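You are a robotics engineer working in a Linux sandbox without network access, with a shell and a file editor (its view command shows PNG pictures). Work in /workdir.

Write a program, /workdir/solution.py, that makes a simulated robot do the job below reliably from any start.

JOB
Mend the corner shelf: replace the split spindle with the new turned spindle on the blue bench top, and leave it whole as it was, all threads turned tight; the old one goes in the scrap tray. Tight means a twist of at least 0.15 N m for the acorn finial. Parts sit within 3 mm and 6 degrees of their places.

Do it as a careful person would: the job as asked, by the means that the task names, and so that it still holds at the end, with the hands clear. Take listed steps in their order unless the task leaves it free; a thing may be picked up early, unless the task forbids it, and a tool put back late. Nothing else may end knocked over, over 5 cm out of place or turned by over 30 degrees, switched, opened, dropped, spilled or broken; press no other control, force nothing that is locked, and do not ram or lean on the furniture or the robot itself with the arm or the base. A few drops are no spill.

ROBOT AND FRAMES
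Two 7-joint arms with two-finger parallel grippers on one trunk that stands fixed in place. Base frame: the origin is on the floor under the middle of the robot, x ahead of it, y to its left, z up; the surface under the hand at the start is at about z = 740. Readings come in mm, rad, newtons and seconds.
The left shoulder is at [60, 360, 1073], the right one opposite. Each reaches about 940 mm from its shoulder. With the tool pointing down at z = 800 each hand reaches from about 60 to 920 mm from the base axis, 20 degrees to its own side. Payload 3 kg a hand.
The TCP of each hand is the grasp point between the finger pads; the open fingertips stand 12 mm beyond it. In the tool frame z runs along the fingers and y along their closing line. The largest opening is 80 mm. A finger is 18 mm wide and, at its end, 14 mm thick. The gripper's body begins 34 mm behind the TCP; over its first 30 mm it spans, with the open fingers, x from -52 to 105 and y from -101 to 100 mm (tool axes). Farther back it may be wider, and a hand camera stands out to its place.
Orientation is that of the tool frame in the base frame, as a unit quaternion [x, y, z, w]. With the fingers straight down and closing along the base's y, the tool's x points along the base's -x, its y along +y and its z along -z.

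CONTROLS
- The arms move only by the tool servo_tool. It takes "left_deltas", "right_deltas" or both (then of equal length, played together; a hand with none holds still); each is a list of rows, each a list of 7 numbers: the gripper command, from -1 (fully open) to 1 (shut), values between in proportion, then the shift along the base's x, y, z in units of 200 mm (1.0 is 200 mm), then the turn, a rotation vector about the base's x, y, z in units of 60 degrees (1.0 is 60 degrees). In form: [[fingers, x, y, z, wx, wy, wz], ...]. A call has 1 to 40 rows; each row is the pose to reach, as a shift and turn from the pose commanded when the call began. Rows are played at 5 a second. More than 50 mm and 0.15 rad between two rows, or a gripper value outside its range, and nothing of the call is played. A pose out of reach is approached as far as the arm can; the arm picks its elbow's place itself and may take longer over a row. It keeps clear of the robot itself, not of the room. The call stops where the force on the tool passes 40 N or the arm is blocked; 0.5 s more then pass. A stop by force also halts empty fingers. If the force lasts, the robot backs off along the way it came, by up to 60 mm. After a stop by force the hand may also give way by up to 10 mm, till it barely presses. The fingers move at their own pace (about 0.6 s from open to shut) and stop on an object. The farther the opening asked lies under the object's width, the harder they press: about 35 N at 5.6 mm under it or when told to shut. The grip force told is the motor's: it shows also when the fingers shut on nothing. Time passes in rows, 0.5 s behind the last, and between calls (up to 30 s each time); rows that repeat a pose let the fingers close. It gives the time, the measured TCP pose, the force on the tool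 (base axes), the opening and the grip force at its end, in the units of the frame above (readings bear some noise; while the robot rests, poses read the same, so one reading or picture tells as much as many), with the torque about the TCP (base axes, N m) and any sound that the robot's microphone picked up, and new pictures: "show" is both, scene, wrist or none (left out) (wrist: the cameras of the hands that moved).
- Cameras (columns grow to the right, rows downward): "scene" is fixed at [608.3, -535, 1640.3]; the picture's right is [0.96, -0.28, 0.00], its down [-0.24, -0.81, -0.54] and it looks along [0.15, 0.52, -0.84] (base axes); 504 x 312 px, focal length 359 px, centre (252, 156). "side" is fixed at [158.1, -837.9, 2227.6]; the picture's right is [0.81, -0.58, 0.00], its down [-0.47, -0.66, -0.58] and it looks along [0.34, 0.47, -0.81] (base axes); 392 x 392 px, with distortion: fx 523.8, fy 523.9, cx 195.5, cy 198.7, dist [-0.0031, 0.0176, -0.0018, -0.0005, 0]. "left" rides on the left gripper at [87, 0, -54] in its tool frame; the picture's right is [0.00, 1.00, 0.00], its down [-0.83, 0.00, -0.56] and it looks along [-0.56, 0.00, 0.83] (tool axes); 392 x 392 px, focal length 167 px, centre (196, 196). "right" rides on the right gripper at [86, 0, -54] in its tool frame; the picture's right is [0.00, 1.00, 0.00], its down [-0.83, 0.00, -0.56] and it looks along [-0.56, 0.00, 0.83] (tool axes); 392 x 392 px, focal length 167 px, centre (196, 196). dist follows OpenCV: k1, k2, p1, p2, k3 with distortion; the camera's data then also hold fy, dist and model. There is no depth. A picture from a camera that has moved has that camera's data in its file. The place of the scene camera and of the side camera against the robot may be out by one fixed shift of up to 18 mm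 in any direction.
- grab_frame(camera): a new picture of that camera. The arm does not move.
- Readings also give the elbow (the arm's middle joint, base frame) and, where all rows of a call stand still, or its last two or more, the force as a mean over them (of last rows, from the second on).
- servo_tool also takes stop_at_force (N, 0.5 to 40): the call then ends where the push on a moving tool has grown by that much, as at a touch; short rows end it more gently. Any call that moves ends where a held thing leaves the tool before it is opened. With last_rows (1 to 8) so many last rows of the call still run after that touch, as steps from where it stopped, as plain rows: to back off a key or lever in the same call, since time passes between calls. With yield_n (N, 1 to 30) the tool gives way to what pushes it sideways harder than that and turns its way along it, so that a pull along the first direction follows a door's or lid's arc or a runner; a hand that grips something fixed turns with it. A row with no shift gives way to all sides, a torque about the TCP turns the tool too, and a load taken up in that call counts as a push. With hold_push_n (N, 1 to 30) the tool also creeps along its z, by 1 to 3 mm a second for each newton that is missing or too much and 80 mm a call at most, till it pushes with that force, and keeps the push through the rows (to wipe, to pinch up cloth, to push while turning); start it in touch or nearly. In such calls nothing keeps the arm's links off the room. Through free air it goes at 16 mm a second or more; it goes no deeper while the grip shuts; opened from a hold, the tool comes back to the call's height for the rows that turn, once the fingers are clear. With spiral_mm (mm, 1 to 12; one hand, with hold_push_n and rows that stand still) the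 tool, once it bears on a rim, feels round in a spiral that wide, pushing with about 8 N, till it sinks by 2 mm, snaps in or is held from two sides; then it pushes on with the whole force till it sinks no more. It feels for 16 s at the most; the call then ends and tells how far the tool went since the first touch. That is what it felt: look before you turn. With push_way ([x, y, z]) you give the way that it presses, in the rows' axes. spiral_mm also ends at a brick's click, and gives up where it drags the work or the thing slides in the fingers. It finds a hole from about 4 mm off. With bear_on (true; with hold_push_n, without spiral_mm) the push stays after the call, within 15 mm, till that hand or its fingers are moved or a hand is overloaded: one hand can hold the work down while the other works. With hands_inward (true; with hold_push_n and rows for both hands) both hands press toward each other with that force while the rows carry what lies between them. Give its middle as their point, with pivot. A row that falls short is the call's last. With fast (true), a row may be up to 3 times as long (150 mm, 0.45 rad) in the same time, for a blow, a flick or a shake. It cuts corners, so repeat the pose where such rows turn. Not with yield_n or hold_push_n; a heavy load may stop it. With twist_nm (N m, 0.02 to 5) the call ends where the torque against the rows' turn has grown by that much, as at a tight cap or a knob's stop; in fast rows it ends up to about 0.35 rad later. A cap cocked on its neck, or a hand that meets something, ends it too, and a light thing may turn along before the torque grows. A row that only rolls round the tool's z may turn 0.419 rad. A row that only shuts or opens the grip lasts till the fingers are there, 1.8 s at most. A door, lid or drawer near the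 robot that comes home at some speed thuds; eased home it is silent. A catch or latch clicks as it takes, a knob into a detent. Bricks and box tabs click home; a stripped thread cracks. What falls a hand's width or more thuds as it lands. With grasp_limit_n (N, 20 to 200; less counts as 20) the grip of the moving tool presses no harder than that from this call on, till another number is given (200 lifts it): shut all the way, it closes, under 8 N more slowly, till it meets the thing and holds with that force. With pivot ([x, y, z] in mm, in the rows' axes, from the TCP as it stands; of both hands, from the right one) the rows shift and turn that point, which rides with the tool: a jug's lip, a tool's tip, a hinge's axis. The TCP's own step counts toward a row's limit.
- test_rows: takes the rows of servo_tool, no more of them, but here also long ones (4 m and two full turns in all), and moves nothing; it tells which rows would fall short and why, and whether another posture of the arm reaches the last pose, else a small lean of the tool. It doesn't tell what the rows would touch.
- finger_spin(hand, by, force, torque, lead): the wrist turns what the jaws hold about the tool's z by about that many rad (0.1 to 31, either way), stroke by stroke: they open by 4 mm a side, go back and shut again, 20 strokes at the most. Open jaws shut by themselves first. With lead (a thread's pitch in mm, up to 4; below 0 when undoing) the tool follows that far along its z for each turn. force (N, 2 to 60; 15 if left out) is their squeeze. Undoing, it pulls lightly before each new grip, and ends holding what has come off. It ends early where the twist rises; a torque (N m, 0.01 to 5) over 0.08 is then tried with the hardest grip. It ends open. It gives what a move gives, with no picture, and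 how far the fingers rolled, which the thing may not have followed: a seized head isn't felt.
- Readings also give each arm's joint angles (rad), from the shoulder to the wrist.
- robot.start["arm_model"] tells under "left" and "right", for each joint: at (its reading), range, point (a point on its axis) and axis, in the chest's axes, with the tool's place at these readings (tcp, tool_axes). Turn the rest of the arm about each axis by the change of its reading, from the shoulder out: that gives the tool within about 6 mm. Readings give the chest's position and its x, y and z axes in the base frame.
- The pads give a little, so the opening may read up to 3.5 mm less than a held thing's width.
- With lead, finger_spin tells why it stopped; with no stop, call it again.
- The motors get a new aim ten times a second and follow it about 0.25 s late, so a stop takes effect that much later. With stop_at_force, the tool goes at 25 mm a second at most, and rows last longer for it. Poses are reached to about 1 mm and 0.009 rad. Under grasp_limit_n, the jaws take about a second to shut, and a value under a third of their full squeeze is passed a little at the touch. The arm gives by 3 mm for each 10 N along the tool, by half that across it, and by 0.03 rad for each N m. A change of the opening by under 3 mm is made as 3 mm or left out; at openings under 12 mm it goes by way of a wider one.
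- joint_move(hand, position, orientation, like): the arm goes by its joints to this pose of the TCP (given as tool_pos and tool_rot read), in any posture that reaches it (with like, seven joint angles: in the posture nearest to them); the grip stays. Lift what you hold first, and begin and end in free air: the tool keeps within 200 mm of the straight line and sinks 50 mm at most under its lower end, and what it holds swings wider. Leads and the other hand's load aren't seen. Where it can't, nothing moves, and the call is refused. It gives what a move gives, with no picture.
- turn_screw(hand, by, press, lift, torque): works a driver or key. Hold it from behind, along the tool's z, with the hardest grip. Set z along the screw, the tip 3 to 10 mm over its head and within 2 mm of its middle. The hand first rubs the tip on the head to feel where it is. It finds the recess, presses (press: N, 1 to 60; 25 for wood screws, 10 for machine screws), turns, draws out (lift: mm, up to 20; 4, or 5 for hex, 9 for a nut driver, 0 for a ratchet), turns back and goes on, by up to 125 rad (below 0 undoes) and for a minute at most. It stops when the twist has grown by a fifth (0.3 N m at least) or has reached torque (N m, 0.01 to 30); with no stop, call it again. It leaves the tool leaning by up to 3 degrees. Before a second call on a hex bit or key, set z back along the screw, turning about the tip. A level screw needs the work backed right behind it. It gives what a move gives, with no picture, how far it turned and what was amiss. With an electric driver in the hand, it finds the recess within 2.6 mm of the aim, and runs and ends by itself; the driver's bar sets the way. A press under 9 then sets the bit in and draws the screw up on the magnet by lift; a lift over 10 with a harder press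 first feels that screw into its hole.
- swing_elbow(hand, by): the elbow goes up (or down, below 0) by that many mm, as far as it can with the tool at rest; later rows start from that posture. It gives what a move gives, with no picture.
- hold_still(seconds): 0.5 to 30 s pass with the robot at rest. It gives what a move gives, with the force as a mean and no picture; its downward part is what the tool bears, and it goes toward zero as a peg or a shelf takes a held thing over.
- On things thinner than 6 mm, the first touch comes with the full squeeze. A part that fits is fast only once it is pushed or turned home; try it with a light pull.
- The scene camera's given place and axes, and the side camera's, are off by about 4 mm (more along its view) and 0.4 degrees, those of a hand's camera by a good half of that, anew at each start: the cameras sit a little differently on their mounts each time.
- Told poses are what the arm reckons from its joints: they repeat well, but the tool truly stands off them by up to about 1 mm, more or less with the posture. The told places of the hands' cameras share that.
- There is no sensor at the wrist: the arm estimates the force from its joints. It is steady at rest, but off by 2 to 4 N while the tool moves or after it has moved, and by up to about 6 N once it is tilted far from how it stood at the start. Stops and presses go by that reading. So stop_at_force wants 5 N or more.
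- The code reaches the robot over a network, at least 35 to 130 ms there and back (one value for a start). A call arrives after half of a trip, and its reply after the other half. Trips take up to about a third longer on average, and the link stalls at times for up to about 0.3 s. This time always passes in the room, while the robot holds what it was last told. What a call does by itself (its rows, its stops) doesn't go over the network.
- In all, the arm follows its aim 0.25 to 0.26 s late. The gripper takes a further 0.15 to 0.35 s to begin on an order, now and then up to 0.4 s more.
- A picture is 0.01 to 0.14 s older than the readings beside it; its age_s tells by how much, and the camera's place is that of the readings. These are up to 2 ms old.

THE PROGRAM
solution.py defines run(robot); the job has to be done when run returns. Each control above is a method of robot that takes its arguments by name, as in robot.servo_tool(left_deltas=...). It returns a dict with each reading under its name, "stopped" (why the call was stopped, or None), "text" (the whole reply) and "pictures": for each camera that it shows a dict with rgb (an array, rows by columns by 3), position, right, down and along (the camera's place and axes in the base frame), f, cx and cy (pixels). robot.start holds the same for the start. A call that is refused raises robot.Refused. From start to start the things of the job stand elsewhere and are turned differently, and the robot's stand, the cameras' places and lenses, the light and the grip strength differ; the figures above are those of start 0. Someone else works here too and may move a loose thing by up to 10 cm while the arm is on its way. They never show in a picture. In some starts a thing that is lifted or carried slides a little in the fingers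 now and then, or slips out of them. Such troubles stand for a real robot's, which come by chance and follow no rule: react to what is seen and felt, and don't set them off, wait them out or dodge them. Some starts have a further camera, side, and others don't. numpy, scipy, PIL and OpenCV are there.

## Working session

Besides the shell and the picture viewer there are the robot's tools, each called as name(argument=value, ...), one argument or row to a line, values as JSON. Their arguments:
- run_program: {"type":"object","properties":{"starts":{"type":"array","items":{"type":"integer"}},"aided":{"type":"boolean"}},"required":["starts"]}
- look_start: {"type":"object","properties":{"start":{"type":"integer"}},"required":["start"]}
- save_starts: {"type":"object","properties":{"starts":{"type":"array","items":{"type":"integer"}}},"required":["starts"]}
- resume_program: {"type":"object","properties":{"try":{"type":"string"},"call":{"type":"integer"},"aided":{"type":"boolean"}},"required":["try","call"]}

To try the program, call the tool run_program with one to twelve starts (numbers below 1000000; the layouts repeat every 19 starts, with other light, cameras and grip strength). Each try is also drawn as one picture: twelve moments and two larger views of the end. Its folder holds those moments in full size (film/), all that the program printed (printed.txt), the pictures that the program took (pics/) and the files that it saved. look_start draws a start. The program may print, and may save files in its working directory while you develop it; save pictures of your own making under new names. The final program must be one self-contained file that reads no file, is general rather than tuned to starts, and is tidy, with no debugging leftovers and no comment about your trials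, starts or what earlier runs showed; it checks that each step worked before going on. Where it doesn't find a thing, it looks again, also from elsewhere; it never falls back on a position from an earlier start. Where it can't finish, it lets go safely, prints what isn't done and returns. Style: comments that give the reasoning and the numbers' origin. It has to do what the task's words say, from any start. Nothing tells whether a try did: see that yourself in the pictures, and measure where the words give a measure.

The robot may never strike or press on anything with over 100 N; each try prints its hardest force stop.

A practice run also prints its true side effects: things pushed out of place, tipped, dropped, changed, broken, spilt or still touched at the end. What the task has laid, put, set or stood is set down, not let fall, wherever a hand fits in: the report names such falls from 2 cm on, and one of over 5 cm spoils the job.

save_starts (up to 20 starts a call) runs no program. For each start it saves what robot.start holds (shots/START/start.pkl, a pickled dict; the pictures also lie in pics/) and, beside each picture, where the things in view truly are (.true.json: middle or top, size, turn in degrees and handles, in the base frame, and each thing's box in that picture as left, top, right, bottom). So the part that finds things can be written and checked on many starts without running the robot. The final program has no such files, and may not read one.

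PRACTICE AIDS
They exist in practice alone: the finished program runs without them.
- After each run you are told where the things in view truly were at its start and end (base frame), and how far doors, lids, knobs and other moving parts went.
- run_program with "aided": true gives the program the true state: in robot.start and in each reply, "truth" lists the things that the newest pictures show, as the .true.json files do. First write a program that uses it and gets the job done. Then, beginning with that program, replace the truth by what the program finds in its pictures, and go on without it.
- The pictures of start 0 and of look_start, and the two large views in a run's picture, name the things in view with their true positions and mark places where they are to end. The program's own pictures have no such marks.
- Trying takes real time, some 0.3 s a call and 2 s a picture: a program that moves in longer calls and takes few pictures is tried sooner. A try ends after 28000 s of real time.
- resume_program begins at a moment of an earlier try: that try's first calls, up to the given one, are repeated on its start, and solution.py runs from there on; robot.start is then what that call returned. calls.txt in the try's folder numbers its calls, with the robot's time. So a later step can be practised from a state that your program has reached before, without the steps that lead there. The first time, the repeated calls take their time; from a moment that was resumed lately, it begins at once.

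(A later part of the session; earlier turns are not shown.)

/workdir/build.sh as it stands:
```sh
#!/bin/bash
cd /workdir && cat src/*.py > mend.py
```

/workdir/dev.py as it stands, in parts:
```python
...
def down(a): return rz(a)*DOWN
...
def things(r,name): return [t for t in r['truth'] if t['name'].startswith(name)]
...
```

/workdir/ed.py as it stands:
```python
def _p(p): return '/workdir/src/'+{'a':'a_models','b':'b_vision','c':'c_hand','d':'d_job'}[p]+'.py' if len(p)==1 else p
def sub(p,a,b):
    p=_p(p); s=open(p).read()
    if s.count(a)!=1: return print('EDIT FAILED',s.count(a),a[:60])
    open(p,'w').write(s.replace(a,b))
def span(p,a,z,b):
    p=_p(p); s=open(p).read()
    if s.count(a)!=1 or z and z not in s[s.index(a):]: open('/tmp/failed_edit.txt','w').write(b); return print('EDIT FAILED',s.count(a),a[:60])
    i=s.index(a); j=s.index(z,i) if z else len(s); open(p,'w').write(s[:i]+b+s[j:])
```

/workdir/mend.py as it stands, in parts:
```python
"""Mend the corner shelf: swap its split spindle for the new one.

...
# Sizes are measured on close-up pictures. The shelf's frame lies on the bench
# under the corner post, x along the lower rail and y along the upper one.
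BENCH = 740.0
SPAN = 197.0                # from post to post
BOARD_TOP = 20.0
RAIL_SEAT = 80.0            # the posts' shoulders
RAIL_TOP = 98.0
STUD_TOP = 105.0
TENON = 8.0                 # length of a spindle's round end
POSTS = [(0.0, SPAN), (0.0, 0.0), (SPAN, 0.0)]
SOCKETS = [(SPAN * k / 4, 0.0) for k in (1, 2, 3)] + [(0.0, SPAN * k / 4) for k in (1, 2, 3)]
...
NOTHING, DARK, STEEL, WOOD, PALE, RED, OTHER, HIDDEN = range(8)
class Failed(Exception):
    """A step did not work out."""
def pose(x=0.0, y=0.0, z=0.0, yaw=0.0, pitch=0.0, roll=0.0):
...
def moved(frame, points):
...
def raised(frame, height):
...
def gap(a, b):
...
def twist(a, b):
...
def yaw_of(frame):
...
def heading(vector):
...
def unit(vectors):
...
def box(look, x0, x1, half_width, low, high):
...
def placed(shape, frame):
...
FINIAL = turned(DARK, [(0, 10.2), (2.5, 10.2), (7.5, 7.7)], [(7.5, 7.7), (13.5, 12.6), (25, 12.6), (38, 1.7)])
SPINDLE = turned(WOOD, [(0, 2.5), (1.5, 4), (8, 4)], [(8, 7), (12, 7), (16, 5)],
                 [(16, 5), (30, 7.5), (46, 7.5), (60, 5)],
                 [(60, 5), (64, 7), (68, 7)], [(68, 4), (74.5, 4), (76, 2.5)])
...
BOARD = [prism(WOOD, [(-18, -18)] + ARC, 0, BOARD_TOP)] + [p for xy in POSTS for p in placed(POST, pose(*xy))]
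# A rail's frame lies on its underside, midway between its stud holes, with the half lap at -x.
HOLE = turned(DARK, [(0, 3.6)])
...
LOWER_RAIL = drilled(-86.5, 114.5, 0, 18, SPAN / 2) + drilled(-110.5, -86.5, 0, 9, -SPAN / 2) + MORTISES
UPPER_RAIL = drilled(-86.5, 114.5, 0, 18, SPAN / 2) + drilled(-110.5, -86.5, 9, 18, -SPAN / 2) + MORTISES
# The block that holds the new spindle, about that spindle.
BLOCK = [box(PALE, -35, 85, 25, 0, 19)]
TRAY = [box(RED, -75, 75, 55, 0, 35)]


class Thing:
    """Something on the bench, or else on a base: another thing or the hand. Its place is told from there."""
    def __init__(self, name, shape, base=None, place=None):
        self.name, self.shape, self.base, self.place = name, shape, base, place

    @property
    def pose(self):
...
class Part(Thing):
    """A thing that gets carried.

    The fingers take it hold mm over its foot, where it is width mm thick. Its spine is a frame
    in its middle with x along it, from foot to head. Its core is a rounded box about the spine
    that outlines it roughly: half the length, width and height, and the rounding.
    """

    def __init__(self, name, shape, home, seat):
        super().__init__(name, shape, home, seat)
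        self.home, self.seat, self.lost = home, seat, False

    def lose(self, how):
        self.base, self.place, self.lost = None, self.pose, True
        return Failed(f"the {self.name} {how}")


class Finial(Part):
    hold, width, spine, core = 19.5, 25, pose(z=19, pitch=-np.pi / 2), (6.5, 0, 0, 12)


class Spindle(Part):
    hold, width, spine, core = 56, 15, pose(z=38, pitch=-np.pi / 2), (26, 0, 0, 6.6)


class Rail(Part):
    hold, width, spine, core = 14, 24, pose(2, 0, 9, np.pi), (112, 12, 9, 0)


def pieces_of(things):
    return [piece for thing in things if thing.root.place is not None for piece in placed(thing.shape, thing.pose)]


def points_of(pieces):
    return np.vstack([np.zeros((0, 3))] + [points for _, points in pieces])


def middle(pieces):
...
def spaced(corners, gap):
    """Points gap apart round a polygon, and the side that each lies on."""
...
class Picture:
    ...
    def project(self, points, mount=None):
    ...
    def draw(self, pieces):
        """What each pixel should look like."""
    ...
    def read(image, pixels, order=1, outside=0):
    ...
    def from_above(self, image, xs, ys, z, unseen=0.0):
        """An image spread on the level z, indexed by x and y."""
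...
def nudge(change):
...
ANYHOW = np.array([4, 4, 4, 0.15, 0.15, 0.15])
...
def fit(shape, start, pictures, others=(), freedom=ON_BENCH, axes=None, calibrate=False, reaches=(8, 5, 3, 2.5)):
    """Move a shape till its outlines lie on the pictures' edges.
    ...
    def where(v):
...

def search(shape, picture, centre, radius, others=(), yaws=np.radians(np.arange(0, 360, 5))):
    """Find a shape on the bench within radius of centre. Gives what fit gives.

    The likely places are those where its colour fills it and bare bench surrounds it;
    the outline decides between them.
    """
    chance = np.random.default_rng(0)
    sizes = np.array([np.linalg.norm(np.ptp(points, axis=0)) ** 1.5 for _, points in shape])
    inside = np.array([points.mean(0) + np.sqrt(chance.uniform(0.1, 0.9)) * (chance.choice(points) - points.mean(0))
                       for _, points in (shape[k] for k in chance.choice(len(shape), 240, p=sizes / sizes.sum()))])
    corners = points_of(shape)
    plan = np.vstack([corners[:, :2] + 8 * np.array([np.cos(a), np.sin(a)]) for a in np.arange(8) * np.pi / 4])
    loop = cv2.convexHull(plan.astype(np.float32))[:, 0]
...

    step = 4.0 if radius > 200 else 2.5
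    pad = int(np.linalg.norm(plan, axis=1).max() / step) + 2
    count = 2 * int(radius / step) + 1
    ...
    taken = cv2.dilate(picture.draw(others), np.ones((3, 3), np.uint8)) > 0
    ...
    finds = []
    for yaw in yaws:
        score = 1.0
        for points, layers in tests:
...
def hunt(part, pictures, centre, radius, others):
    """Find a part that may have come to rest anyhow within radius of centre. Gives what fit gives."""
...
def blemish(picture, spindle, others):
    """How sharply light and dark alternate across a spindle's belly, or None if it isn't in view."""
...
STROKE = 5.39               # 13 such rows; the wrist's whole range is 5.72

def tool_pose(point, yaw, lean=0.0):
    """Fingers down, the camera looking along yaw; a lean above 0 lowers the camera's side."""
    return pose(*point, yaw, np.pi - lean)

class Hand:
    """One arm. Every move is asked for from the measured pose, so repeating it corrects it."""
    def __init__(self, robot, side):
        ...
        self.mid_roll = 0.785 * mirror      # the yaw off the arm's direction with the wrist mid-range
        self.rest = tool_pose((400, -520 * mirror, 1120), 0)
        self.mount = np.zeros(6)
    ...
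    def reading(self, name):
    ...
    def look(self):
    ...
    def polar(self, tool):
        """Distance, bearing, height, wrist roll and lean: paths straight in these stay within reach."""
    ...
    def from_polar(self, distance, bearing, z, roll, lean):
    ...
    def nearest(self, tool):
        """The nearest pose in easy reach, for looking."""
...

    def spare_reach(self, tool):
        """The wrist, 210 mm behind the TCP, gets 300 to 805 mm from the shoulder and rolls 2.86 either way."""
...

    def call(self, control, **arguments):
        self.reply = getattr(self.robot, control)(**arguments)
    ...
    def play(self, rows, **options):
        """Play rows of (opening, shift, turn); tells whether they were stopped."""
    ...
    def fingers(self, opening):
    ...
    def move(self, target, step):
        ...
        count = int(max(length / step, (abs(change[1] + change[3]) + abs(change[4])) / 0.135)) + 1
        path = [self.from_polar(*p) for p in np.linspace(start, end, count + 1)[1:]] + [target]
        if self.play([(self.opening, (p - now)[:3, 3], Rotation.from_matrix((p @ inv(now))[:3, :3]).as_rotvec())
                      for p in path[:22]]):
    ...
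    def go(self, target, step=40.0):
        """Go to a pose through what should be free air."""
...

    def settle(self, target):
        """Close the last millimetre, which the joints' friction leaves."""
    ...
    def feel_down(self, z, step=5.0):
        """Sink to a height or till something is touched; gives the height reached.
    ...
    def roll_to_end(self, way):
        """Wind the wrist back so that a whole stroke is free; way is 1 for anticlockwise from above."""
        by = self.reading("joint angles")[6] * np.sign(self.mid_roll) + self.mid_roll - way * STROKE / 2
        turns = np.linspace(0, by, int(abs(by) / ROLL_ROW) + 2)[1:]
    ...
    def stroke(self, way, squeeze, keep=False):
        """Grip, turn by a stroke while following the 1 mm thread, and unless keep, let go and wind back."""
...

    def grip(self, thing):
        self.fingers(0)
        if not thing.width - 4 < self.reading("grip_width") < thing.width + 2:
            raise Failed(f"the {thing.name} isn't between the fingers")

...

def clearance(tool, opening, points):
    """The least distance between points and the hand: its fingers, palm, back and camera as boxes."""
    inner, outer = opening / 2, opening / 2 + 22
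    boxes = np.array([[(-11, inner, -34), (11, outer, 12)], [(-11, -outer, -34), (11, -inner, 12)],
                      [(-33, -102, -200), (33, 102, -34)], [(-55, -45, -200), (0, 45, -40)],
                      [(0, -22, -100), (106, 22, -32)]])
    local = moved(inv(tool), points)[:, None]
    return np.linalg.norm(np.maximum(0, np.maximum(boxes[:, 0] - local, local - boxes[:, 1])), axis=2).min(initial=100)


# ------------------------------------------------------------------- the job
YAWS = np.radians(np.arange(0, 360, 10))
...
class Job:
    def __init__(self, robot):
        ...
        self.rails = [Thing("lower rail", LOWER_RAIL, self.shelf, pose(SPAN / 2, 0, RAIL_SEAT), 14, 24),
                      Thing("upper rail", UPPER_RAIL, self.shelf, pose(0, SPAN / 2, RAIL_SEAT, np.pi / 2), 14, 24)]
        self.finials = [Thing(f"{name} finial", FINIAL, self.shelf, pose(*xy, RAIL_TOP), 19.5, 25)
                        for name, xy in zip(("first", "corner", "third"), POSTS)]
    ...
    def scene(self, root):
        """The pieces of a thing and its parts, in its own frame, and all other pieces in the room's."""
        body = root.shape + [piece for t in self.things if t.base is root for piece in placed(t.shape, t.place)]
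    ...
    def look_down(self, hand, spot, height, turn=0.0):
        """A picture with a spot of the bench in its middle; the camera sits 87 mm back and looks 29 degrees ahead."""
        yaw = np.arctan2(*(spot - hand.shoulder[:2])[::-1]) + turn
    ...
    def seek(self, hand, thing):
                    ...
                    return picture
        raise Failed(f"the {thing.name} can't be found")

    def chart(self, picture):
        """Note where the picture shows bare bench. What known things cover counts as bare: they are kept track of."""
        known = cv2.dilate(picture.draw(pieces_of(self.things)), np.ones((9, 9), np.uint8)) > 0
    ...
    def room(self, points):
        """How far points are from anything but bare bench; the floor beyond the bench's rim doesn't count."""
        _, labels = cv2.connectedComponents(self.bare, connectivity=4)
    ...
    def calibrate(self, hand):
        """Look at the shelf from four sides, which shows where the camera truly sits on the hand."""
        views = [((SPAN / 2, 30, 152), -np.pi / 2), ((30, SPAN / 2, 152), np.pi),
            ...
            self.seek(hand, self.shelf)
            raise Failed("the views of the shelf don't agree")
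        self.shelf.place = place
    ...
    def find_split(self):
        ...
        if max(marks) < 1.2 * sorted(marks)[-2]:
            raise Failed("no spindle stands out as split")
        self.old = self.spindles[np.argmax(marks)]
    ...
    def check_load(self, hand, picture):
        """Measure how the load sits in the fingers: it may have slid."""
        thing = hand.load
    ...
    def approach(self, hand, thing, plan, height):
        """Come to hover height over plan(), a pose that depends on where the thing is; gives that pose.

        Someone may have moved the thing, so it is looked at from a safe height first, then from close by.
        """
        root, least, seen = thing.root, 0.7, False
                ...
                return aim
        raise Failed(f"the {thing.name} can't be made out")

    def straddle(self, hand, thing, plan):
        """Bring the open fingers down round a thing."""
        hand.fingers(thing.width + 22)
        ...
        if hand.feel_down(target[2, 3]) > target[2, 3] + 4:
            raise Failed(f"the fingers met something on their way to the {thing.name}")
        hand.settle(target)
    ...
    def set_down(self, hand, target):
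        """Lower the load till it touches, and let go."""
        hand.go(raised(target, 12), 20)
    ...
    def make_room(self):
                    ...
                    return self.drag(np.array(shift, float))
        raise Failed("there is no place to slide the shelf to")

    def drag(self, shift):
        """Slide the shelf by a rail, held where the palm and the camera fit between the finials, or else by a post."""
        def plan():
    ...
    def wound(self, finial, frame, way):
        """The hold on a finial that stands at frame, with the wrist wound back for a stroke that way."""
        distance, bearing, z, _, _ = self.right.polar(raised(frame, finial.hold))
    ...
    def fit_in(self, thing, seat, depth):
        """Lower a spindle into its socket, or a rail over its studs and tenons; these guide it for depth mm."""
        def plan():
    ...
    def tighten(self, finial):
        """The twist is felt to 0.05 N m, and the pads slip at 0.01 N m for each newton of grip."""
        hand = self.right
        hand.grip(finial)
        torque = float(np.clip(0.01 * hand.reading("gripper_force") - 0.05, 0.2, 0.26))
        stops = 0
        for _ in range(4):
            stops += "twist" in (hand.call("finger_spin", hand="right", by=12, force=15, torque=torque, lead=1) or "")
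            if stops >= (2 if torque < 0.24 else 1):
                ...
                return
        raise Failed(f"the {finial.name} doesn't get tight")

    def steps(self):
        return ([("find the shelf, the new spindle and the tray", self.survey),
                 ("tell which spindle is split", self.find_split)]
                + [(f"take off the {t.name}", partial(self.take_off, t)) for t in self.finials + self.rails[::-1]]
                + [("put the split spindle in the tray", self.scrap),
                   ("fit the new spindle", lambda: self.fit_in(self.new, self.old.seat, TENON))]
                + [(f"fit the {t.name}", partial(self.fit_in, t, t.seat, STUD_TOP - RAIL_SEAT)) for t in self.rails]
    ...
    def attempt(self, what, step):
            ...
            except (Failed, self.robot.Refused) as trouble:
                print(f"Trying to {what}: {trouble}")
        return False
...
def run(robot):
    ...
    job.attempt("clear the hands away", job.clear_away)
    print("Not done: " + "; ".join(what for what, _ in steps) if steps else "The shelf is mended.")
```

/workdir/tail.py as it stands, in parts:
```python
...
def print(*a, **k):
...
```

```bash
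cd /workdir; python - <<'E'
from ed import *
sub('c','tool_pose((400, -520 * mirror, 1120), 0)','tool_pose((400, -340 * mirror, 1180), 0)     # inside the shoulders, as a wall may be near')
span('c','    def spare_reach','    def call(','''    def stretch(self, tool):
        """From shoulder to wrist, 719 mm at most. By the arm's model, the wrist is 207 mm behind the TCP, 88 mm off."""
        x, y, z = moved(inv(tool), self.shoulder)
        return np.hypot(np.hypot(x, y) - 88, z + 207)

    def within(self, tool, stretch):
        """The pose, drawn in towards the shoulder till it takes no more than that stretch."""
        for _ in range(3):
            tool = self.from_polar(*self.polar(tool) - [max(0, self.stretch(tool) - stretch), 0, 0, 0, 0])
        return tool

    def spare_reach(self, tool):
        """How far a pose is from the arm's limits; a hundredth of a radian of roll counts as 1 mm."""
        _, _, _, roll, lean = self.polar(tool)
        folded = np.hypot(*(moved(tool, (0, 0, -207)) - self.shoulder)[:2])
        return min(708 - self.stretch(tool), folded - 310, 100 * (2.8 - roll), 100 * (roll + 2.8 - 1.8 * max(lean, 0)))

''')
span('c','        path = [self.from_polar(*p)','        if self.play([(self.opening, (p - now)','''        limit = max(700, self.stretch(now), self.stretch(target))
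        for count in itertools.count(count):
            path = [self.within(self.from_polar(*p), limit) for p in np.linspace(start, end, count + 1)[1:]] + [target]
            if max(map(gap, [now] + path, path)) < 48:
                break
''')
sub('c','    def settle(','''    def unwind(self):
        """The arm's first and third joints can wind up against each other till one is at its end."""
        self.call("joint_move", hand=self.side, position=self.reading("tool_pos"), orientation=self.reading("tool_rot"),
                  like=[0, -0.5, 0, 2.4, 0, 1.2, 0])

    def settle(''')
span('c','    def grip(','def clearance','''    def grip(self, least, most):
        """Shut the fingers; tells whether they hold something that thick. The pads give by up to 3.5 mm."""
        opening = self.opening
        self.fingers(0)
        if least - 4 < self.reading("grip_width") < most + 2:
            return True
        self.fingers(max(opening, most + 10))
        return False

    def take(self, part):
        """Grip a part and count it as the load. The jaws square and centre it."""
        spine = inv(self.pose) @ part.pose @ part.spine
        along, side, up = spine[:3, :3].T
        if isinstance(part, Rail):
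            face, least, most = (side, 24, 24) if abs(side[1]) > abs(up[1]) else (up, 18, 18)
        else:               # a fallen finial may also be caught by its ends
            face, least, most = unit([0, 1, 0] - along[1] * along), part.width, part.width + 25 * abs(along[1])
        if not self.grip(least, most):
            raise part.lose("isn't between the fingers")
        pivot = pose(*spine[:3, 3] - (spine[:3, 3] @ along) * along)
        square = np.cross(face * np.sign(face[1]), (0, 1, 0)) * (self.reading("grip_width") < least + 2)
        square = unit(square) * np.arcsin(min(1, np.linalg.norm(square)))
        part.place = pivot @ nudge(np.r_[0, -pivot[1, 3], 0, square]) @ inv(pivot) @ spine @ inv(part.spine)
        self.load, part.base = part, self

    def unload(self):
        part, self.load = self.load, None
        part.base, part.place = None, part.pose
        return part

    def release(self):
        self.fingers(self.unload().width + PLAY)


''')
span('c','def clearance',None,'''def clearance(tool, opening, points):
    """The least distance between points and the hand, as boxes measured on the other hand's pictures of it."""
    inner, outer = opening / 2, opening / 2 + 19
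    boxes = np.array([[(-10, inner, -36), (10, outer, 12)], [(-10, -outer, -36), (10, -inner, 12)],     # fingers
                      [(-21, -102, -60), (21, 102, -36)], [(-32, -102, -150), (32, 102, -60)],          # palm
                      [(-54, -17, -100), (106, 17, -45)], [(-50, -50, -260), (50, 50, -100)]])          # camera, wrist
    local = moved(inv(tool), points)[:, None]
    return np.linalg.norm(np.maximum(0, np.maximum(boxes[:, 0] - local, local - boxes[:, 1])), axis=2).min(initial=100)


''')
sub('c','''

def tool_pose''','''PLAY = 22                   # how much wider than a thing the fingers open for it


def tool_pose''')
E
python - <<'E'
s=open('/workdir/src/c_hand.py').read(); print(s[:500])
E
cat > src/d_job.py <<'E'
# ------------------------------------------------------------------- the job
YAWS = np.radians(np.arange(0, 360, 10))
TIPPING = -0.82             # the lean at which the back of the hand all but touches the bench
STOOPING = 0.55             # the lean at which its camera does
LAYING = -0.61              # the lean at which its back clears the tray's rim
CELL = 5.0
XS, YS = np.arange(150, 1100, CELL), np.arange(-900, 600, CELL)
# Spots to look at that between them show all the bench in reach.
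OUTLOOKS = list(np.array([(620, -150), (620, 200), (500, -480), (400, -150), (780, -400)]))


def low_hold(part, spine, along, yaw, lean):
    """A hold on a fallen part, with the fingers' lowest corner 1 mm over what it lies on."""
    _, width, height, rounding = part.core
    depth = rounding + width * abs(spine[2, 1]) + height * abs(spine[2, 2])
    return raised(tool_pose(moved(spine, (along, 0, 0)), yaw, lean), 12 * np.cos(lean) + 9 * abs(np.sin(lean)) + 1 - depth)


def holds(part, frame):
    """The holds to carry a part that stands at frame, or else to bring it a step nearer to standing.

    A lying part is taken by its neck with the hand leaning far back; leaning forward then stands it on
    its foot. A rail that was stood on end so is taken again from its top side and laid down the same way.
    """
    spine = frame @ part.spine
    if not isinstance(part, Rail):
        if frame[2, 2] > 0.9:
            return [tool_pose(moved(frame, (0, 0, part.hold)), yaw) for yaw in YAWS]
    elif frame[2, 2] > 0.9:         # 6 mm off its middle, the camera sees a stud hole
        return [frame @ pose(yaw=yaw) @ tool_pose((-6, 0, part.hold), 0) for yaw in (0, np.pi)]
    elif spine[2, 0] > 0.9:
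        return [spine @ low_hold(part, pose(), part.neck, 0, TIPPING)]
    return [low_hold(part, spine, part.neck, heading(spine[:, 0]), TIPPING)]


def makeshift_holds(part):
    """Any holds that get a part out of a tight spot."""
    spine = part.pose @ part.spine
    yaws = [heading(spine[:, 0]) + yaw for yaw in YAWS
            if abs(np.cos(yaw)) > 0.85 or abs(spine[2, 0]) > 0.7 or isinstance(part, Finial)]
    stations = np.arange(-part.neck * 1.3, part.neck + 1, 10)
    return [low_hold(part, spine, *hold) for hold in itertools.product(stations, yaws, (0, -0.4, 0.4, -0.75))]


class Job:
    def __init__(self, robot):
        self.robot, self.hand, self.idle = robot, Hand(robot, "right"), Hand(robot, "left")
        self.shelf, self.block, self.tray = Thing("shelf", BOARD), Thing("block", BLOCK), Thing("tray", TRAY)
        self.spindles = [Spindle("spindle", SPINDLE, self.shelf, pose(*xy, BOARD_TOP - TENON)) for xy in SOCKETS]
        self.new, self.old = Spindle("new spindle", SPINDLE, self.block, BLOCK_HOLES[0]), None
        self.rails = [Rail("lower rail", LOWER_RAIL, self.shelf, pose(SPAN / 2, 0, RAIL_SEAT)),
                      Rail("upper rail", UPPER_RAIL, self.shelf, pose(0, SPAN / 2, RAIL_SEAT, np.pi / 2))]
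        self.finials = [Finial(f"{name} finial", FINIAL, self.shelf, pose(*xy, RAIL_TOP))
                        for name, xy in zip(("first", "corner", "third"), POSTS)]
        self.things = [self.shelf, self.block, self.tray, self.new] + self.spindles + self.rails + self.finials
        self.bare = np.zeros((len(XS), len(YS)), np.uint8)      # bench with nothing unknown on it
        self.leaflet = np.zeros((0, 3))
        self.dragged = np.zeros(2)

    # ---- knowing where things are
    def scene(self, root):
        """The pieces of a thing and its parts, in its own frame, and all other pieces in the room's."""
        body = root.shape + [piece for t in self.things if t.base is root for piece in placed(t.shape, t.place)]
        others = [t for t in self.things if root not in (t, t.root)]
        held = pieces_of(t for t in others if t.base is self.hand)
        return body, pieces_of(t for t in others if t.base is not self.hand) + [(HIDDEN, points) for _, points in held]

    def obstacles(self):
        standing = pieces_of(t for t in self.things if t.base is not self.hand)
        return np.vstack([points_of(standing), moved(self.shelf.pose, BOARD_FACE), self.leaflet])

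    def look_from(self, tool):
        """A picture from that pose, or from as near to it as the arm's reach and the leaflet allow."""
        tool = self.hand.nearest(tool)
        sheet = cKDTree(self.leaflet[self.leaflet[:, 2] > tool[2, 3], :2])
        for _ in range(20):
            if sheet.query(tool[:2, 3])[0] < 125:
                tool = self.hand.nearest(pose(-10) @ tool)
        self.travel(self.aloft(tool))
        return self.hand.look()

    def look_down(self, spot, height, turn=0.0):
        """A picture with a spot of the bench in its middle; the camera sits 87 mm back and looks 29 degrees ahead."""
        yaw = heading(spot - self.hand.shoulder[:2]) + turn
        return self.look_from(pose(*spot, BENCH, yaw) @ tool_pose((87 - 0.55 * (height + 54), 0, height), 0))

    def seek(self, thing):
        """Look for the shelf, the block or the tray from high up: where it last was, then all over the bench."""
        body, others = self.scene(thing)
        spots = [] if thing.place is None else [middle(placed(body, thing.place))]
        for turn, spot in itertools.product((0, 0.8), spots + OUTLOOKS):
            for _ in range(2):          # a find at the picture's side is checked in the middle of another
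                picture = self.look_down(spot, 400, turn)
                place, match = search(body, picture, spot, others)
                if match < 0.45:
                    break
                aimed, spot = spot, middle(placed(body, place))
                if np.linalg.norm(spot - aimed) < 80:
                    thing.place = place
                    return picture
        raise Failed(f"the {thing.name} can't be found")

    def find(self, part):
        """Look for a part from four sides: closely round where it last was, then from high up."""
        part.lose("is lost")
        self.hand.fingers(80)
        last = (part.pose @ part.spine)[:2, 3]
        for spot, height in [(last, 150)] + [(spot, 330) for spot in [last] + OUTLOOKS]:
            for _ in range(3):
                turns = np.radians([-90, 0, 90, 180])[::1 if self.hand.polar(self.hand.pose)[3] < 0 else -1]
                pictures = [self.look_down(spot, height, turn) for turn in turns]
                place, match = hunt(part, pictures, spot, height, self.scene(part)[1])
                if match < 0.5:
                    break
                aimed, spot = spot, (place @ part.spine)[:2, 3]
                if height == 150 and np.linalg.norm(spot - aimed) < 70:
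                    part.place, part.lost = place, False
                    if gap(place @ part.spine, part.home.pose @ part.seat @ part.spine) < 3 and place[2, 2] > 0.99:
                        part.base, part.place = part.home, part.seat
                    return
                height = 150
        raise Failed(f"the {part.name} can't be found")

    def chart(self, picture):
        """Note where the picture shows bare bench. What known things cover counts as bare: they are kept track of."""
        known = cv2.dilate(picture.draw(pieces_of(self.things)), np.ones((9, 9), np.uint8)) > 0
        bare = cv2.medianBlur(np.where(known, np.float32(1), picture.bench), 5)
        seen = picture.from_above(bare, XS, YS, BENCH, unseen=-100)
        self.bare[seen >= 0] = seen[seen >= 0] > 0.5

    def room(self, points):
        """How far points are from anything but bare bench; the floor beyond the bench's rim doesn't count."""
        _, labels = cv2.connectedComponents(self.bare, connectivity=4)
        top = labels == np.bincount(labels[self.bare > 0]).argmax()
        distances = CELL * cv2.distanceTransform(top.astype(np.uint8), cv2.DIST_L2, 5)
        return map_coordinates(distances, [(points[..., 0] - XS[0]) / CELL, (points[..., 1] - YS[0]) / CELL], order=0)

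    def survey(self):
        self.idle.go(self.idle.rest)
        pictures = [self.seek(thing) for thing in (self.shelf, self.tray, self.block)]
        pictures.append(self.look_down(np.array([440, -440]), 400))
        for picture in pictures:
            self.chart(picture)
        # The instruction leaflet stands behind the work, 270 mm high, and leans back by 20 degrees.
        paper = sum(p.from_above(p.paper * (p.draw(pieces_of(self.things)) == 0), XS, YS, BENCH) for p in pictures[:3])
        paper = cv2.morphologyEx((paper > 0.5).astype(np.uint8), cv2.MORPH_OPEN, np.ones((3, 3), np.uint8))
        count, labels = cv2.connectedComponents(paper)
        if count > 1:
            cells = np.argwhere(labels == np.bincount(labels[paper > 0]).argmax())
            foot, _ = spaced(cv2.convexHull(cells)[:, 0] * CELL + [XS[0], YS[0]], 15)
            self.leaflet = np.array([(x + 0.36 * z, y, BENCH + z) for x, y in foot for z in range(0, 280, 20)])

    def calibrate(self):
        """Look at the shelf from four sides, which shows where the camera truly sits on the hand."""
        hand = self.hand
        views = [((SPAN / 2, 30, 152), -np.pi / 2), ((30, SPAN / 2, 152), np.pi),
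                 ((SPAN / 2, 10, 170), np.pi / 2), ((10, SPAN / 2, 170), 0)]
        views = [self.shelf.pose @ tool_pose(*view) for view in views]
        hand.fingers(80)
        pictures = [self.look_from(view) for view in sorted(views, key=lambda view: -hand.polar(view)[3])]
        body, others = self.scene(self.shelf)
        hand.mount[:] = 0
        place, match = fit(body, self.shelf.pose, pictures, others, calibrate=True)
        if match < 0.75:
            hand.mount[:] = 0
            self.seek(self.shelf)
            raise Failed("the views of the shelf don't agree")
        self.shelf.place = place
        return pictures

    def find_split(self):
        self.make_room()
        pictures = self.calibrate()
        above = pieces_of(self.rails + self.finials)
        marks = [max(blemish(picture, spindle.pose, above) or 0 for picture in pictures) for spindle in self.spindles]
        if max(marks) < 1.2 * sorted(marks)[-2]:
            raise Failed("no spindle stands out as split")
        self.old = self.spindles[np.argmax(marks)]
        self.old.name = "split spindle"

    def check_load(self, picture):
        """Measure how the load sits in the fingers: it may have slid."""
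        hand, part = self.hand, self.hand.load
        others = self.scene(part)[1]
        x, _, z, _ = (part.place @ part.spine)[:, 0]
        axes = hand.pose @ pose(pitch=np.arctan2(x, z))     # z along the part, y from pad to pad
        rail = isinstance(part, Rail)
        freedom = np.array([2, 1, 2, 0.005, 0.05, 0] if rail else [0.3, 1, 2, 0, 0.015, 0])
        found, match = fit(part.shape, part.pose, [picture], others, freedom / 2, axes, reaches=(4, 4, 3, 2.5))
        if match < 0.8:
            for x, z in itertools.product((-4, 0, 4) if rail else [0], (-4, -2, 0, 2, 4)):
                start = axes @ pose(x, 0, z) @ inv(axes) @ part.pose
                other, better = fit(part.shape, start, [picture], others, freedom, axes)
                better -= 0.02 * gap(other @ part.spine, part.pose @ part.spine)    # a slide needs good evidence
                if better > match:
                    found, match = other, better
        if match > 0.6:
            part.place = inv(hand.pose) @ found

    # ---- getting about
    def aloft(self, tool):
        """The pose, raised till the fingertips, the camera and the load pass 12 mm over everything."""
        low, load = [(0, 0, 12), (97, 0, -45)], self.hand.load
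        if load:
            low = np.vstack([low, points_of(placed(load.shape, load.place))])
        tops = points_of(pieces_of(t for t in self.things if t is not load))[:, 2]
        return raised(tool, max(0, tops.max(initial=BENCH) + 12 - moved(tool, low)[:, 2].min()))

    def travel(self, target):
        """Go up, across and down. A load is turned at the end that is farther from the shelf, not over the work."""
        hand = self.hand
        start, end = self.aloft(hand.pose), self.aloft(target)
        hand.go(start, 25)
        if hand.load and twist(start, end) > 0.5:
            centre = middle(pieces_of([self.shelf]))
            near, far = (hand.polar(t) for t in sorted((start, end), key=lambda t: np.linalg.norm(t[:2, 3] - centre)))
            hand.go(hand.within(hand.from_polar(*far[:2], max(near[2], far[2]), *near[3:]), 690))
        hand.go(end)
        hand.go(target, 25)

    def merit(self, tool, opening, points):
        """Above 0 if the hand can come down to a pose; higher with room round it, reach to spare and a short way."""
        hand = self.hand
        reach = hand.spare_reach(tool)
        near = points[np.linalg.norm(points - tool[:3, 3], axis=1) < 220]
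        room = reach > 0 and min(clearance(raised(tool, height), opening, near) for height in (0, 25, 50))
        roll = abs(hand.polar(tool)[3] - hand.polar(hand.pose)[3])
        way = twist(tool, hand.pose) / 2 + roll + min(np.hypot(*(tool - hand.pose)[:2, 3]), 10) / 20
        return (room > 0.4) * (20 + min(room, 10) + min(reach, 24) / 4 - way)

    def best(self, tools, opening):
        tools = [self.hand.from_polar(*self.hand.polar(tool)) for tool in tools]    # with the jaws level
        merits = list(map(partial(self.merit, opening=opening, points=self.obstacles()), tools))
        if not any(merits):
            raise Failed("the hand has no room or reach for that")
        return tools[np.argmax(merits)]

    def approach(self, thing, plan, height):
        """Come to hover height over plan(), a pose that depends on where the thing is; gives that pose.

        Someone may have moved the thing, so it is looked at from a safe height first, then from close by.
        """
        hand, least, seen = self.hand, 0.7, False
        for _ in range(8):
            hover = raised(plan(), height)
            if seen and np.hypot(*(hover - hand.pose)[:2, 3]) < 10 and twist(hover, hand.pose) < 0.2:
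                hand.go(hover, 25)
            else:
                self.travel(self.aloft(hover))
            picture, root = hand.look(), thing.root
            body, others = self.scene(root)
            place, match = fit(body, root.pose, [picture], others)
            seen = match >= least
            if seen:
                root.place = place
            elif not isinstance(root, Part):
                self.seek(root)
                least = 0.45
                continue
            elif least > 0.45:
                self.find(root)
                least = 0.45
                continue
            seen = True         # wood on wood shows poorly in one picture, but the part has just been found
            if hand.load:
                self.check_load(picture)
            aim = plan()
            if gap(raised(aim, height), hand.pose) < 5 and twist(aim, hand.pose) < 0.05:
                return aim
        raise Failed(f"the {thing.name} can't be made out")

    def straddle(self, thing, opening, plan):
        """Bring the open fingers down round a thing."""
        hand = self.hand
        target = self.approach(thing, plan, 48)
        hand.fingers(opening)
        hand.go(raised(target, 48))
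        if hand.feel_down(target[2, 3]) > target[2, 3] + 4:
            raise Failed(f"the fingers met something on their way to the {thing.name}")
        hand.settle(target)

    # ---- taking and putting
    def pick(self, part):
        hand, opening = self.hand, part.width + PLAY

        def plan():
            tools = holds(part, part.pose)
            if isinstance(part, Rail) and part.pose[2, 2] > 0.9:        # the same hold has to reach the shelf
                fittings = holds(part, self.shelf.pose @ part.seat)
                tools = [tool for tool, fitting in zip(tools, fittings) if hand.spare_reach(fitting) > 5]
            try:
                return self.best(tools, opening)
            except Failed:
                return self.best(makeshift_holds(part), opening)
        if part.lost:
            self.find(part)
        if isinstance(part, Finial) and part.base is self.shelf:
            self.unscrew(part)
        else:
            self.straddle(part, opening, plan)
        self.lift(part)

    def lift(self, part):
        """Draw a part straight up, slowly while studs or a socket guide it, and see that the shelf stays behind."""
        hand, shelf = self.hand, self.shelf
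        place = inv(shelf.pose) @ part.pose
        hand.take(part)
        hand.go(raised(hand.pose, 12), 5)
        picture = hand.look()
        if part.home is shelf and gap(place, part.seat) < 10:
            body, others = self.scene(shelf)
            found, match = fit(body, raised(shelf.pose, 3), [picture], others, ANYHOW * [1, 1, 2, 0.2, 0.2, 0.2])
            if match > 0.5 and ((found - shelf.pose) @ place)[2, 3] > 7:
                hand.go(raised(hand.pose, -12), 3)
                hand.release()
                part.base, part.place = shelf, place
                raise Failed(f"the {part.name} still holds on to the shelf")
        self.check_load(picture)
        hand.go(raised(hand.pose, 20), 8)

    def resting_lean(self):
        """The lean at which to put the load down: upright if the hold allows, else on end or as it lay."""
        hand, part = self.hand, self.hand.load
        x, y, z, _ = part.place[:, 2]
        if abs(y) < 0.5 and z < -0.55:
            return min(np.arctan2(-x, -z), STOOPING)
        x, _, z, _ = (part.place @ part.spine)[:, 0]
        if isinstance(part, Rail) and z < -0.55:
            return np.arctan2(-x, -z)
        lean = hand.polar(hand.pose)[4]
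        ahead, _, up = tool_pose((0, 0, 0), 0, lean)[:3, :3] @ (x, 0, z)
        return np.clip(lean - ahead * up, TIPPING, STOOPING)

    def free_spots(self, lean):
        """Poses of the hand that put its load on bare bench, nearest to the shelf first."""
        hand, part, points = self.hand, self.hand.load, self.obstacles()
        frame = tool_pose((0, 0, 0), 0, lean) @ part.place
        held = points_of(placed(part.shape, frame))
        grid = np.array([spot for spot in itertools.product(XS[::5], YS[::5], YAWS[::3])
                         if 380 < np.hypot(*(hand.shoulder[:2] - spot[:2])) < 690])
        spots, ways = grid[:, :2], np.column_stack([np.cos(grid[:, 2]), np.sin(grid[:, 2])])
        feet = spots[:, None] + ways[:, None] * np.linspace(held[:, 0].min() + 7, held[:, 0].max() - 7, 12)[:, None]
        # Open fingers reach 45 mm out; the palm 107 mm, and it comes down to 46 mm over the bench.
        # What isn't upright yet may roll or topple, and gets more room.
        extra = 0 if frame[2, 2] > 0.99 else 50
        free = ((self.room(feet).min(1) > 45 + extra) & (cKDTree(points[:, :2]).query(feet)[0].min(1) > 60 + extra)
                & (cKDTree(points[points[:, 2] > BENCH + 42, :2]).query(spots)[0] > 125 + extra))
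        order = np.argsort(np.linalg.norm(spots - middle(pieces_of([self.shelf])), axis=1), kind="stable")
        return [tool_pose((x, y, BENCH - held[:, 2].min()), yaw, lean) for x, y, yaw in grid[order[free[order]]]]

    def park(self):
        """Put the load on a spot where it can be taken again, and that a last look shows to be bare."""
        hand, part, points = self.hand, self.hand.load, self.obstacles()

        def easy(tool):
            return hand.spare_reach(tool) > 50 and self.merit(tool, part.width + PLAY, points)
        for _ in range(4):
            lean = self.resting_lean()
            spots = (tool for tool in self.free_spots(lean) if easy(tool) and any(map(easy, holds(part, tool @ part.place))))
            target = self.best(itertools.islice(spots, 8), part.width + PLAY)
            self.travel(self.aloft(target))
            picture = hand.look()
            self.chart(picture)
            if any(np.allclose(target, spot) for spot in self.free_spots(lean)):
                self.check_load(picture)
                target = tool_pose(target[:3, 3], yaw_of(target), self.resting_lean())
                return self.set_down(raised(target, BENCH - points_of(placed(part.shape, target @ part.place))[:, 2].min()))
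        raise Failed(f"there is no free spot for the {part.name}")

    def set_down(self, target):
        """Lower the load till it touches, and let go."""
        hand, part = self.hand, self.hand.load
        hand.go(raised(target, 12), 20)
        if hand.feel_down(target[2, 3] - 1.5, 2) > target[2, 3] + 7:
            raise Failed(f"something is in the way of the {part.name}")
        hand.release()
        part.place = raised(part.place, BENCH - points_of(pieces_of([part]))[:, 2].min())

    def insert(self, base, seat, depth):
        """Lower a spindle into its socket, or a rail over its studs and tenons; these guide it for depth mm."""
        hand, part = self.hand, self.hand.load

        def plan():
            frame = base.pose @ seat
            frames = [frame] if isinstance(part, Rail) else [pose(*frame[:3, 3], yaw) for yaw in YAWS]
            return self.best([f @ inv(part.place) for f in frames], part.width + PLAY)
        for tries in range(4):
            target = self.approach(base, plan, depth + 8)
            hand.settle(raised(target, depth + 8))
            entered = target[2, 3] + depth / 2
            if hand.feel_down(target[2, 3] - 2, 2.5) > entered and tries:
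                hand.play([(0, (0, 0, 0), (0, 0, 0))] * 20, hold_push_n=8, spiral_mm=3)
            if hand.pose[2, 3] < entered:
                hand.release()
                part.base, part.place = part.home, part.seat = base, seat
                return
            hand.go(raised(hand.pose, target[2, 3] + depth + 8 - hand.pose[2, 3]), 5)
        raise Failed(f"the {part.name} doesn't go home")

    def fetch(self, part):
        """Get a part into the hand, upright and in its usual hold. The block's holes keep a spindle standing meanwhile."""
        for _ in range(6):
            if not self.hand.load:
                self.pick(part)
            if part.place[2, 2] < -0.98 and abs(part.place[0, 3]) < 15:
                return
            if isinstance(part, Spindle) and part.place[2, 2] < -0.55:
                self.insert(self.block, BLOCK_HOLES[part is not self.new], TENON)
            else:
                self.park()
        raise Failed(f"the {part.name} can't be stood up")

    # ---- moving the whole shelf
    def make_room(self):
        """Slide the shelf, as little as will do, if the hand can't work on it where it is."""
        def slack(shift):
            posts = moved(self.shelf.pose, [(*xy, 0) for xy in POSTS])[:, :2] + shift
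            reaches = np.linalg.norm(posts - self.hand.shoulder[:2], axis=1)
            return min(765 - reaches.max(), reaches.min() - 335, sheet.query(posts)[0].min() - 118)
        # Turning a finial swings the camera round at 107 mm, 150 mm over the bench.
        sheet = cKDTree(self.leaflet[self.leaflet[:, 2] > BENCH + 130, :2])
        if slack(np.zeros(2)) >= 0:
            return
        if self.hand.load:
            self.park()
        outline = moved(self.shelf.pose, BOARD[0][1])[:, :2]
        others = cKDTree(np.vstack([points_of(self.scene(self.shelf)[1]), self.leaflet])[:, :2])
        berth = min(20, others.query(outline)[0].min() - 1)
        for shift in sorted(itertools.product(range(-200, 201, 5), repeat=2), key=np.linalg.norm):
            if slack(shift) >= 10:
                swept = np.vstack([outline + share * np.array(shift) for share in np.linspace(0.2, 1, 5)])
                if others.query(swept)[0].min() >= berth and self.room(swept).min() > 0:
                    return self.drag(np.array(shift, float))
        raise Failed("there is no place to slide the shelf to")

    def drag(self, shift):
        """Slide the shelf by a rail, held where the palm and the camera fit between the finials, or else by a post."""
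        def plan():
            tools = [rail.pose @ pose(yaw=yaw) @ tool_pose((28, 0, rail.hold), 0)
                     for rail in self.rails if rail.base is self.shelf for yaw in (0, np.pi)]
            tools = tools or [self.shelf.pose @ tool_pose((*xy, RAIL_SEAT), yaw) for xy in POSTS for yaw in YAWS]
            return self.best([tool for tool in tools if hand.spare_reach(pose(*shift) @ tool) > 0], opening)
        hand, opening = self.hand, Rail.width + PLAY
        self.straddle(self.shelf, opening, plan)
        if not hand.grip(22, Rail.width):
            raise Failed("the shelf isn't between the fingers")
        hand.go(pose(*shift) @ hand.pose, 6)
        self.shelf.place = pose(*shift) @ self.shelf.place
        self.dragged += shift
        hand.fingers(opening)

    def slide_back(self):
        if self.dragged.any():
            self.drag(-self.dragged)

    # ---- taking apart
    def wound(self, frame, way):
        """The hold on a finial that stands at frame, with the wrist wound back for a stroke that way."""
        distance, bearing, z, _, _ = self.hand.polar(raised(frame, Finial.hold))
        return self.hand.from_polar(distance, bearing, z, -way * STROKE / 2, 0)

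    def unscrew(self, finial):
        """Turn a finial up to its stud's tip, 1 mm to the turn; the thread lets go a turn before that."""
        hand = self.hand
        self.straddle(finial, finial.width + PLAY, lambda: self.wound(finial.pose, 1))
        hand.roll_to_end(1)
        if not hand.grip(finial.width, finial.width):
            raise finial.lose("isn't between the fingers")
        rise = STROKE / (2 * np.pi)
        count = max(2, round((STUD_TOP - finial.place[2, 3]) / rise))
        for k in range(count):
            hand.stroke(1, 20 if k else 200, keep=k == count - 1)
            finial.place = raised(finial.place, rise)

    def take_off(self, part):
        self.make_room()
        self.fetch(part)
        self.park()

    def in_tray(self, picture):
        """Whether the picture shows wood on the tray's floor; a spindle covers 900 square mm."""
        floor = moved(self.tray.pose, [(x, y, 10) for x in range(-64, 65, 2) for y in range(-44, 45, 2)])
        return 4 * picture.read(picture.wood * ~picture.hidden, picture.project(floor)).sum() > 300

    def lay_in_tray(self):
        """The hand can't lean far in the tray, so the spindle's foot is set on its floor and the rest is laid over."""
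        def plan():
            return self.best([pose(*self.tray.pose[:3, 3], yaw) @ tool_pose((x, 0, 33), 0, LAYING)
                              for yaw in YAWS for x in (16, 26)], Spindle.width + PLAY)
        hand = self.hand
        end = self.approach(self.tray, plan, 100)
        length = self.old.place[2, 3]
        foot = pose(*end[:2, 3], BENCH + 6, yaw_of(end)) @ pose(-np.sqrt(length ** 2 - 27 ** 2))
        arc = [foot @ tool_pose((length * np.sin(a), 0, length * np.cos(a)), 0, LAYING)
               for a in np.linspace(-LAYING, np.arccos(27 / length), 8)]
        hand.go(raised(arc[0], 8), 20)
        now = hand.pose
        hand.play([(0, (p - now)[:3, 3], (0, 0, 0)) for p in arc], grasp_limit_n=20, stop_at_force=15)
        hand.release()
        hand.go(raised(hand.pose, 100), 25)
        if not self.in_tray(hand.look()):
            raise self.old.lose("doesn't show in the tray")

    def scrap(self):
        if not (self.old.lost and self.in_tray(self.look_down(self.tray.pose[:2, 3], 250))):
            self.make_room()
            self.fetch(self.old)
            self.lay_in_tray()
        self.things.remove(self.old)

    # ---- putting together
    def fit_spindle(self):
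        self.make_room()
        self.fetch(self.new)
        self.insert(self.shelf, pose(*SOCKETS[self.spindles.index(self.old)], BOARD_TOP - TENON), TENON)

    def fit_rail(self, rail):
        """Put a rail on, then press on it with the fingertips, whose height tells that it is home."""
        hand = self.hand
        self.make_room()
        self.fetch(rail)
        self.insert(self.shelf, rail.seat, STUD_TOP - RAIL_SEAT)
        home = BENCH + RAIL_TOP + 12
        hand.go(raised(hand.pose, 28), 15)
        hand.fingers(0)
        if hand.feel_down(home - 3, 2) > home + 2.5:
            raise rail.lose("doesn't sit down on its posts")

    def screw_on(self, finial):
        def plan():
            seat = self.shelf.pose @ finial.seat
            tool = self.wound(seat, -1)
            return pose(*(seat - tool @ finial.place)[:3, 3]) @ tool
        hand = self.hand
        self.make_room()
        if finial.base is self.shelf:
            self.straddle(finial, finial.width + PLAY, lambda: self.wound(finial.pose, -1))
        else:
            self.fetch(finial)
            target = self.approach(self.shelf, plan, 22)
            hand.settle(raised(target, 22))
            hand.roll_to_end(-1)
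            hand.feel_down(target[2, 3] + STUD_TOP - RAIL_TOP - 1.5, 2)
            hand.unload()
            finial.base, finial.place = self.shelf, finial.seat
            # Six quick strokes stay half a turn short of the seat; the rest is felt for.
            for _ in range(6):
                hand.stroke(-1, 20)
        self.tighten(finial)
        self.check_seated(finial)

    def tighten(self, finial):
        """The twist is felt to 0.05 N m, and the pads slip at 0.01 N m for each newton of grip."""
        hand = self.hand
        if not hand.grip(finial.width, finial.width):
            raise finial.lose("isn't on its stud")
        torque = float(np.clip(0.01 * hand.reading("gripper_force") - 0.05, 0.2, 0.26))
        stops = 0
        for _ in range(4):
            stops += "twist" in (hand.call("finger_spin", hand=hand.side, by=12, force=15, torque=torque, lead=1) or "")
            if stops >= (2 if torque < 0.24 else 1):
                return hand.fingers(finial.width + PLAY)
        hand.fingers(finial.width + PLAY)
        raise Failed(f"the {finial.name} doesn't get tight")

    def check_seated(self, finial):
        """A finial that is tight well over its rail has jammed, and comes off again."""
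        picture, others = self.hand.look(), self.scene(finial)[1]
        freedom = np.array([0.5, 0.5, 3, 0, 0, 0])
        found, match = max((fit(finial.shape, raised(finial.pose, height), [picture], others, freedom) for height in (0, 5)),
                           key=lambda find: find[1])
        height = (found - finial.pose)[2, 3]
        if match > 0.7 and height > 3:
            finial.place = raised(finial.seat, height)
            self.pick(finial)
            raise Failed(f"the {finial.name} jammed {height:.0f} mm over its seat")

    def steps(self):
        return ([("find the shelf, the new spindle and the tray", self.survey),
                 ("tell which spindle is split", self.find_split)]
                + [(f"take off the {part.name}", partial(self.take_off, part)) for part in self.finials + self.rails[::-1]]
                + [("put the split spindle in the tray", self.scrap), ("fit the new spindle", self.fit_spindle)]
                + [(f"fit the {rail.name}", partial(self.fit_rail, rail)) for rail in self.rails]
                + [(f"screw the {finial.name} tight", partial(self.screw_on, finial)) for finial in self.finials]
                + [("leave the shelf where it stood", self.slide_back)])

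    def attempt(self, what, step):
        """Each step starts from how things stand, so it can simply be tried again."""
        for _ in range(4):
            try:
                if abs(self.hand.reading("joint angles")[2]) > 1.2:
                    self.travel(self.hand.rest)
                    self.hand.unwind()
                step()
                return True
            except (Failed, self.robot.Refused) as trouble:
                print(f"Trying to {what}: {trouble}")
        return False

    def clear_away(self):
        if self.hand.load:
            self.park()
        self.travel(self.hand.rest)


def run(robot):
    job = Job(robot)
    steps = job.steps()
    while steps and job.attempt(*steps[0]):
        steps.pop(0)
    job.attempt("clear the hand away", job.clear_away)
    print("Not done: " + "; ".join(what for what, _ in steps) if steps else "The shelf is mended.")
E
python - <<'E'
from ed import *
sub('a','''BLOCK = [box(PALE, -35, 85, 25, 0, 19)]
''','''BLOCK = [box(PALE, -35, 85, 25, 0, 19)]
BLOCK_HOLES = [pose(z=11), pose(50, z=11)]
''')
sub('a',"# A rail's frame lies",'''BOARD_FACE = [(x - 18, y - 18, BOARD_TOP) for x in range(0, 240, 12) for y in range(0, 240, 12) if np.hypot(x, y) < 240]
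# A rail's frame lies''')
sub('a','''        self.name, self.shape, self.base, self.place = name, shape, base, place
''','''        self.name, self.shape, self.base, self.place, self.lost = name, shape, base, place, False
''')
sub('a','self.home, self.seat, self.lost = home, seat, False','self.home, self.seat = home, seat')
span('a','class Finial(Part)','def points_of','''class Finial(Part):
    hold, width, spine, neck, core = 19.5, 25, pose(z=19, pitch=-np.pi / 2), 0, (6.5, 0, 0, 12)


class Spindle(Part):
    hold, width, spine, neck, core = 56, 15, pose(z=38, pitch=-np.pi / 2), 10, (26, 0, 0, 7)


class Rail(Part):
    hold, width, spine, neck, core = 14, 24, pose(2, 0, 9, np.pi), 77, (112, 12, 9, 0)


def pieces_of(things):
    return [piece for thing in things if thing.root.place is not None and not thing.lost
            for piece in placed(thing.shape, thing.pose)]


''')
sub('a','''    in its middle with x along it, from foot to head. Its core is a rounded box about the spine
    that outlines it roughly: half the length, width and height, and the rounding.''','''    in its middle with x along it, from foot to head; lying, it is taken neck mm along that. Its core
    is a rounded box that outlines it roughly: half the length, width and height, and the rounding.''')
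sub('b','def search(shape, picture, centre, radius, others=(), yaws=np.radians(np.arange(0, 360, 5))):','def search(shape, picture, centre, others, radius=330, step=4.0):')
sub('b','    step = 4.0 if radius > 200 else 2.5\n','')
sub('b','    for yaw in yaws:\n        score','    for yaw in np.radians(np.arange(0, 360, 5)):\n        score')
E
./build.sh; python -m pyflakes mend.py 2>&1 | head; python -c "import mend"
```

```text
# -------------------------------------------------------------------- moving
ROLL_ROW = 0.415            # a row that only rolls may turn 0.419
STROKE = 5.39               # 13 such rows; the wrist's whole range is 5.72
PLAY = 22                   # how much wider than a thing the fingers open for it


def tool_pose(point, yaw, lean=0.0):
    """Fingers down, the camera looking along yaw; a lean above 0 lowers the camera's side."""
    return pose(*point, yaw, np.pi - lean)


class Hand:
    ""
python3.13: No module named pyflakes
```

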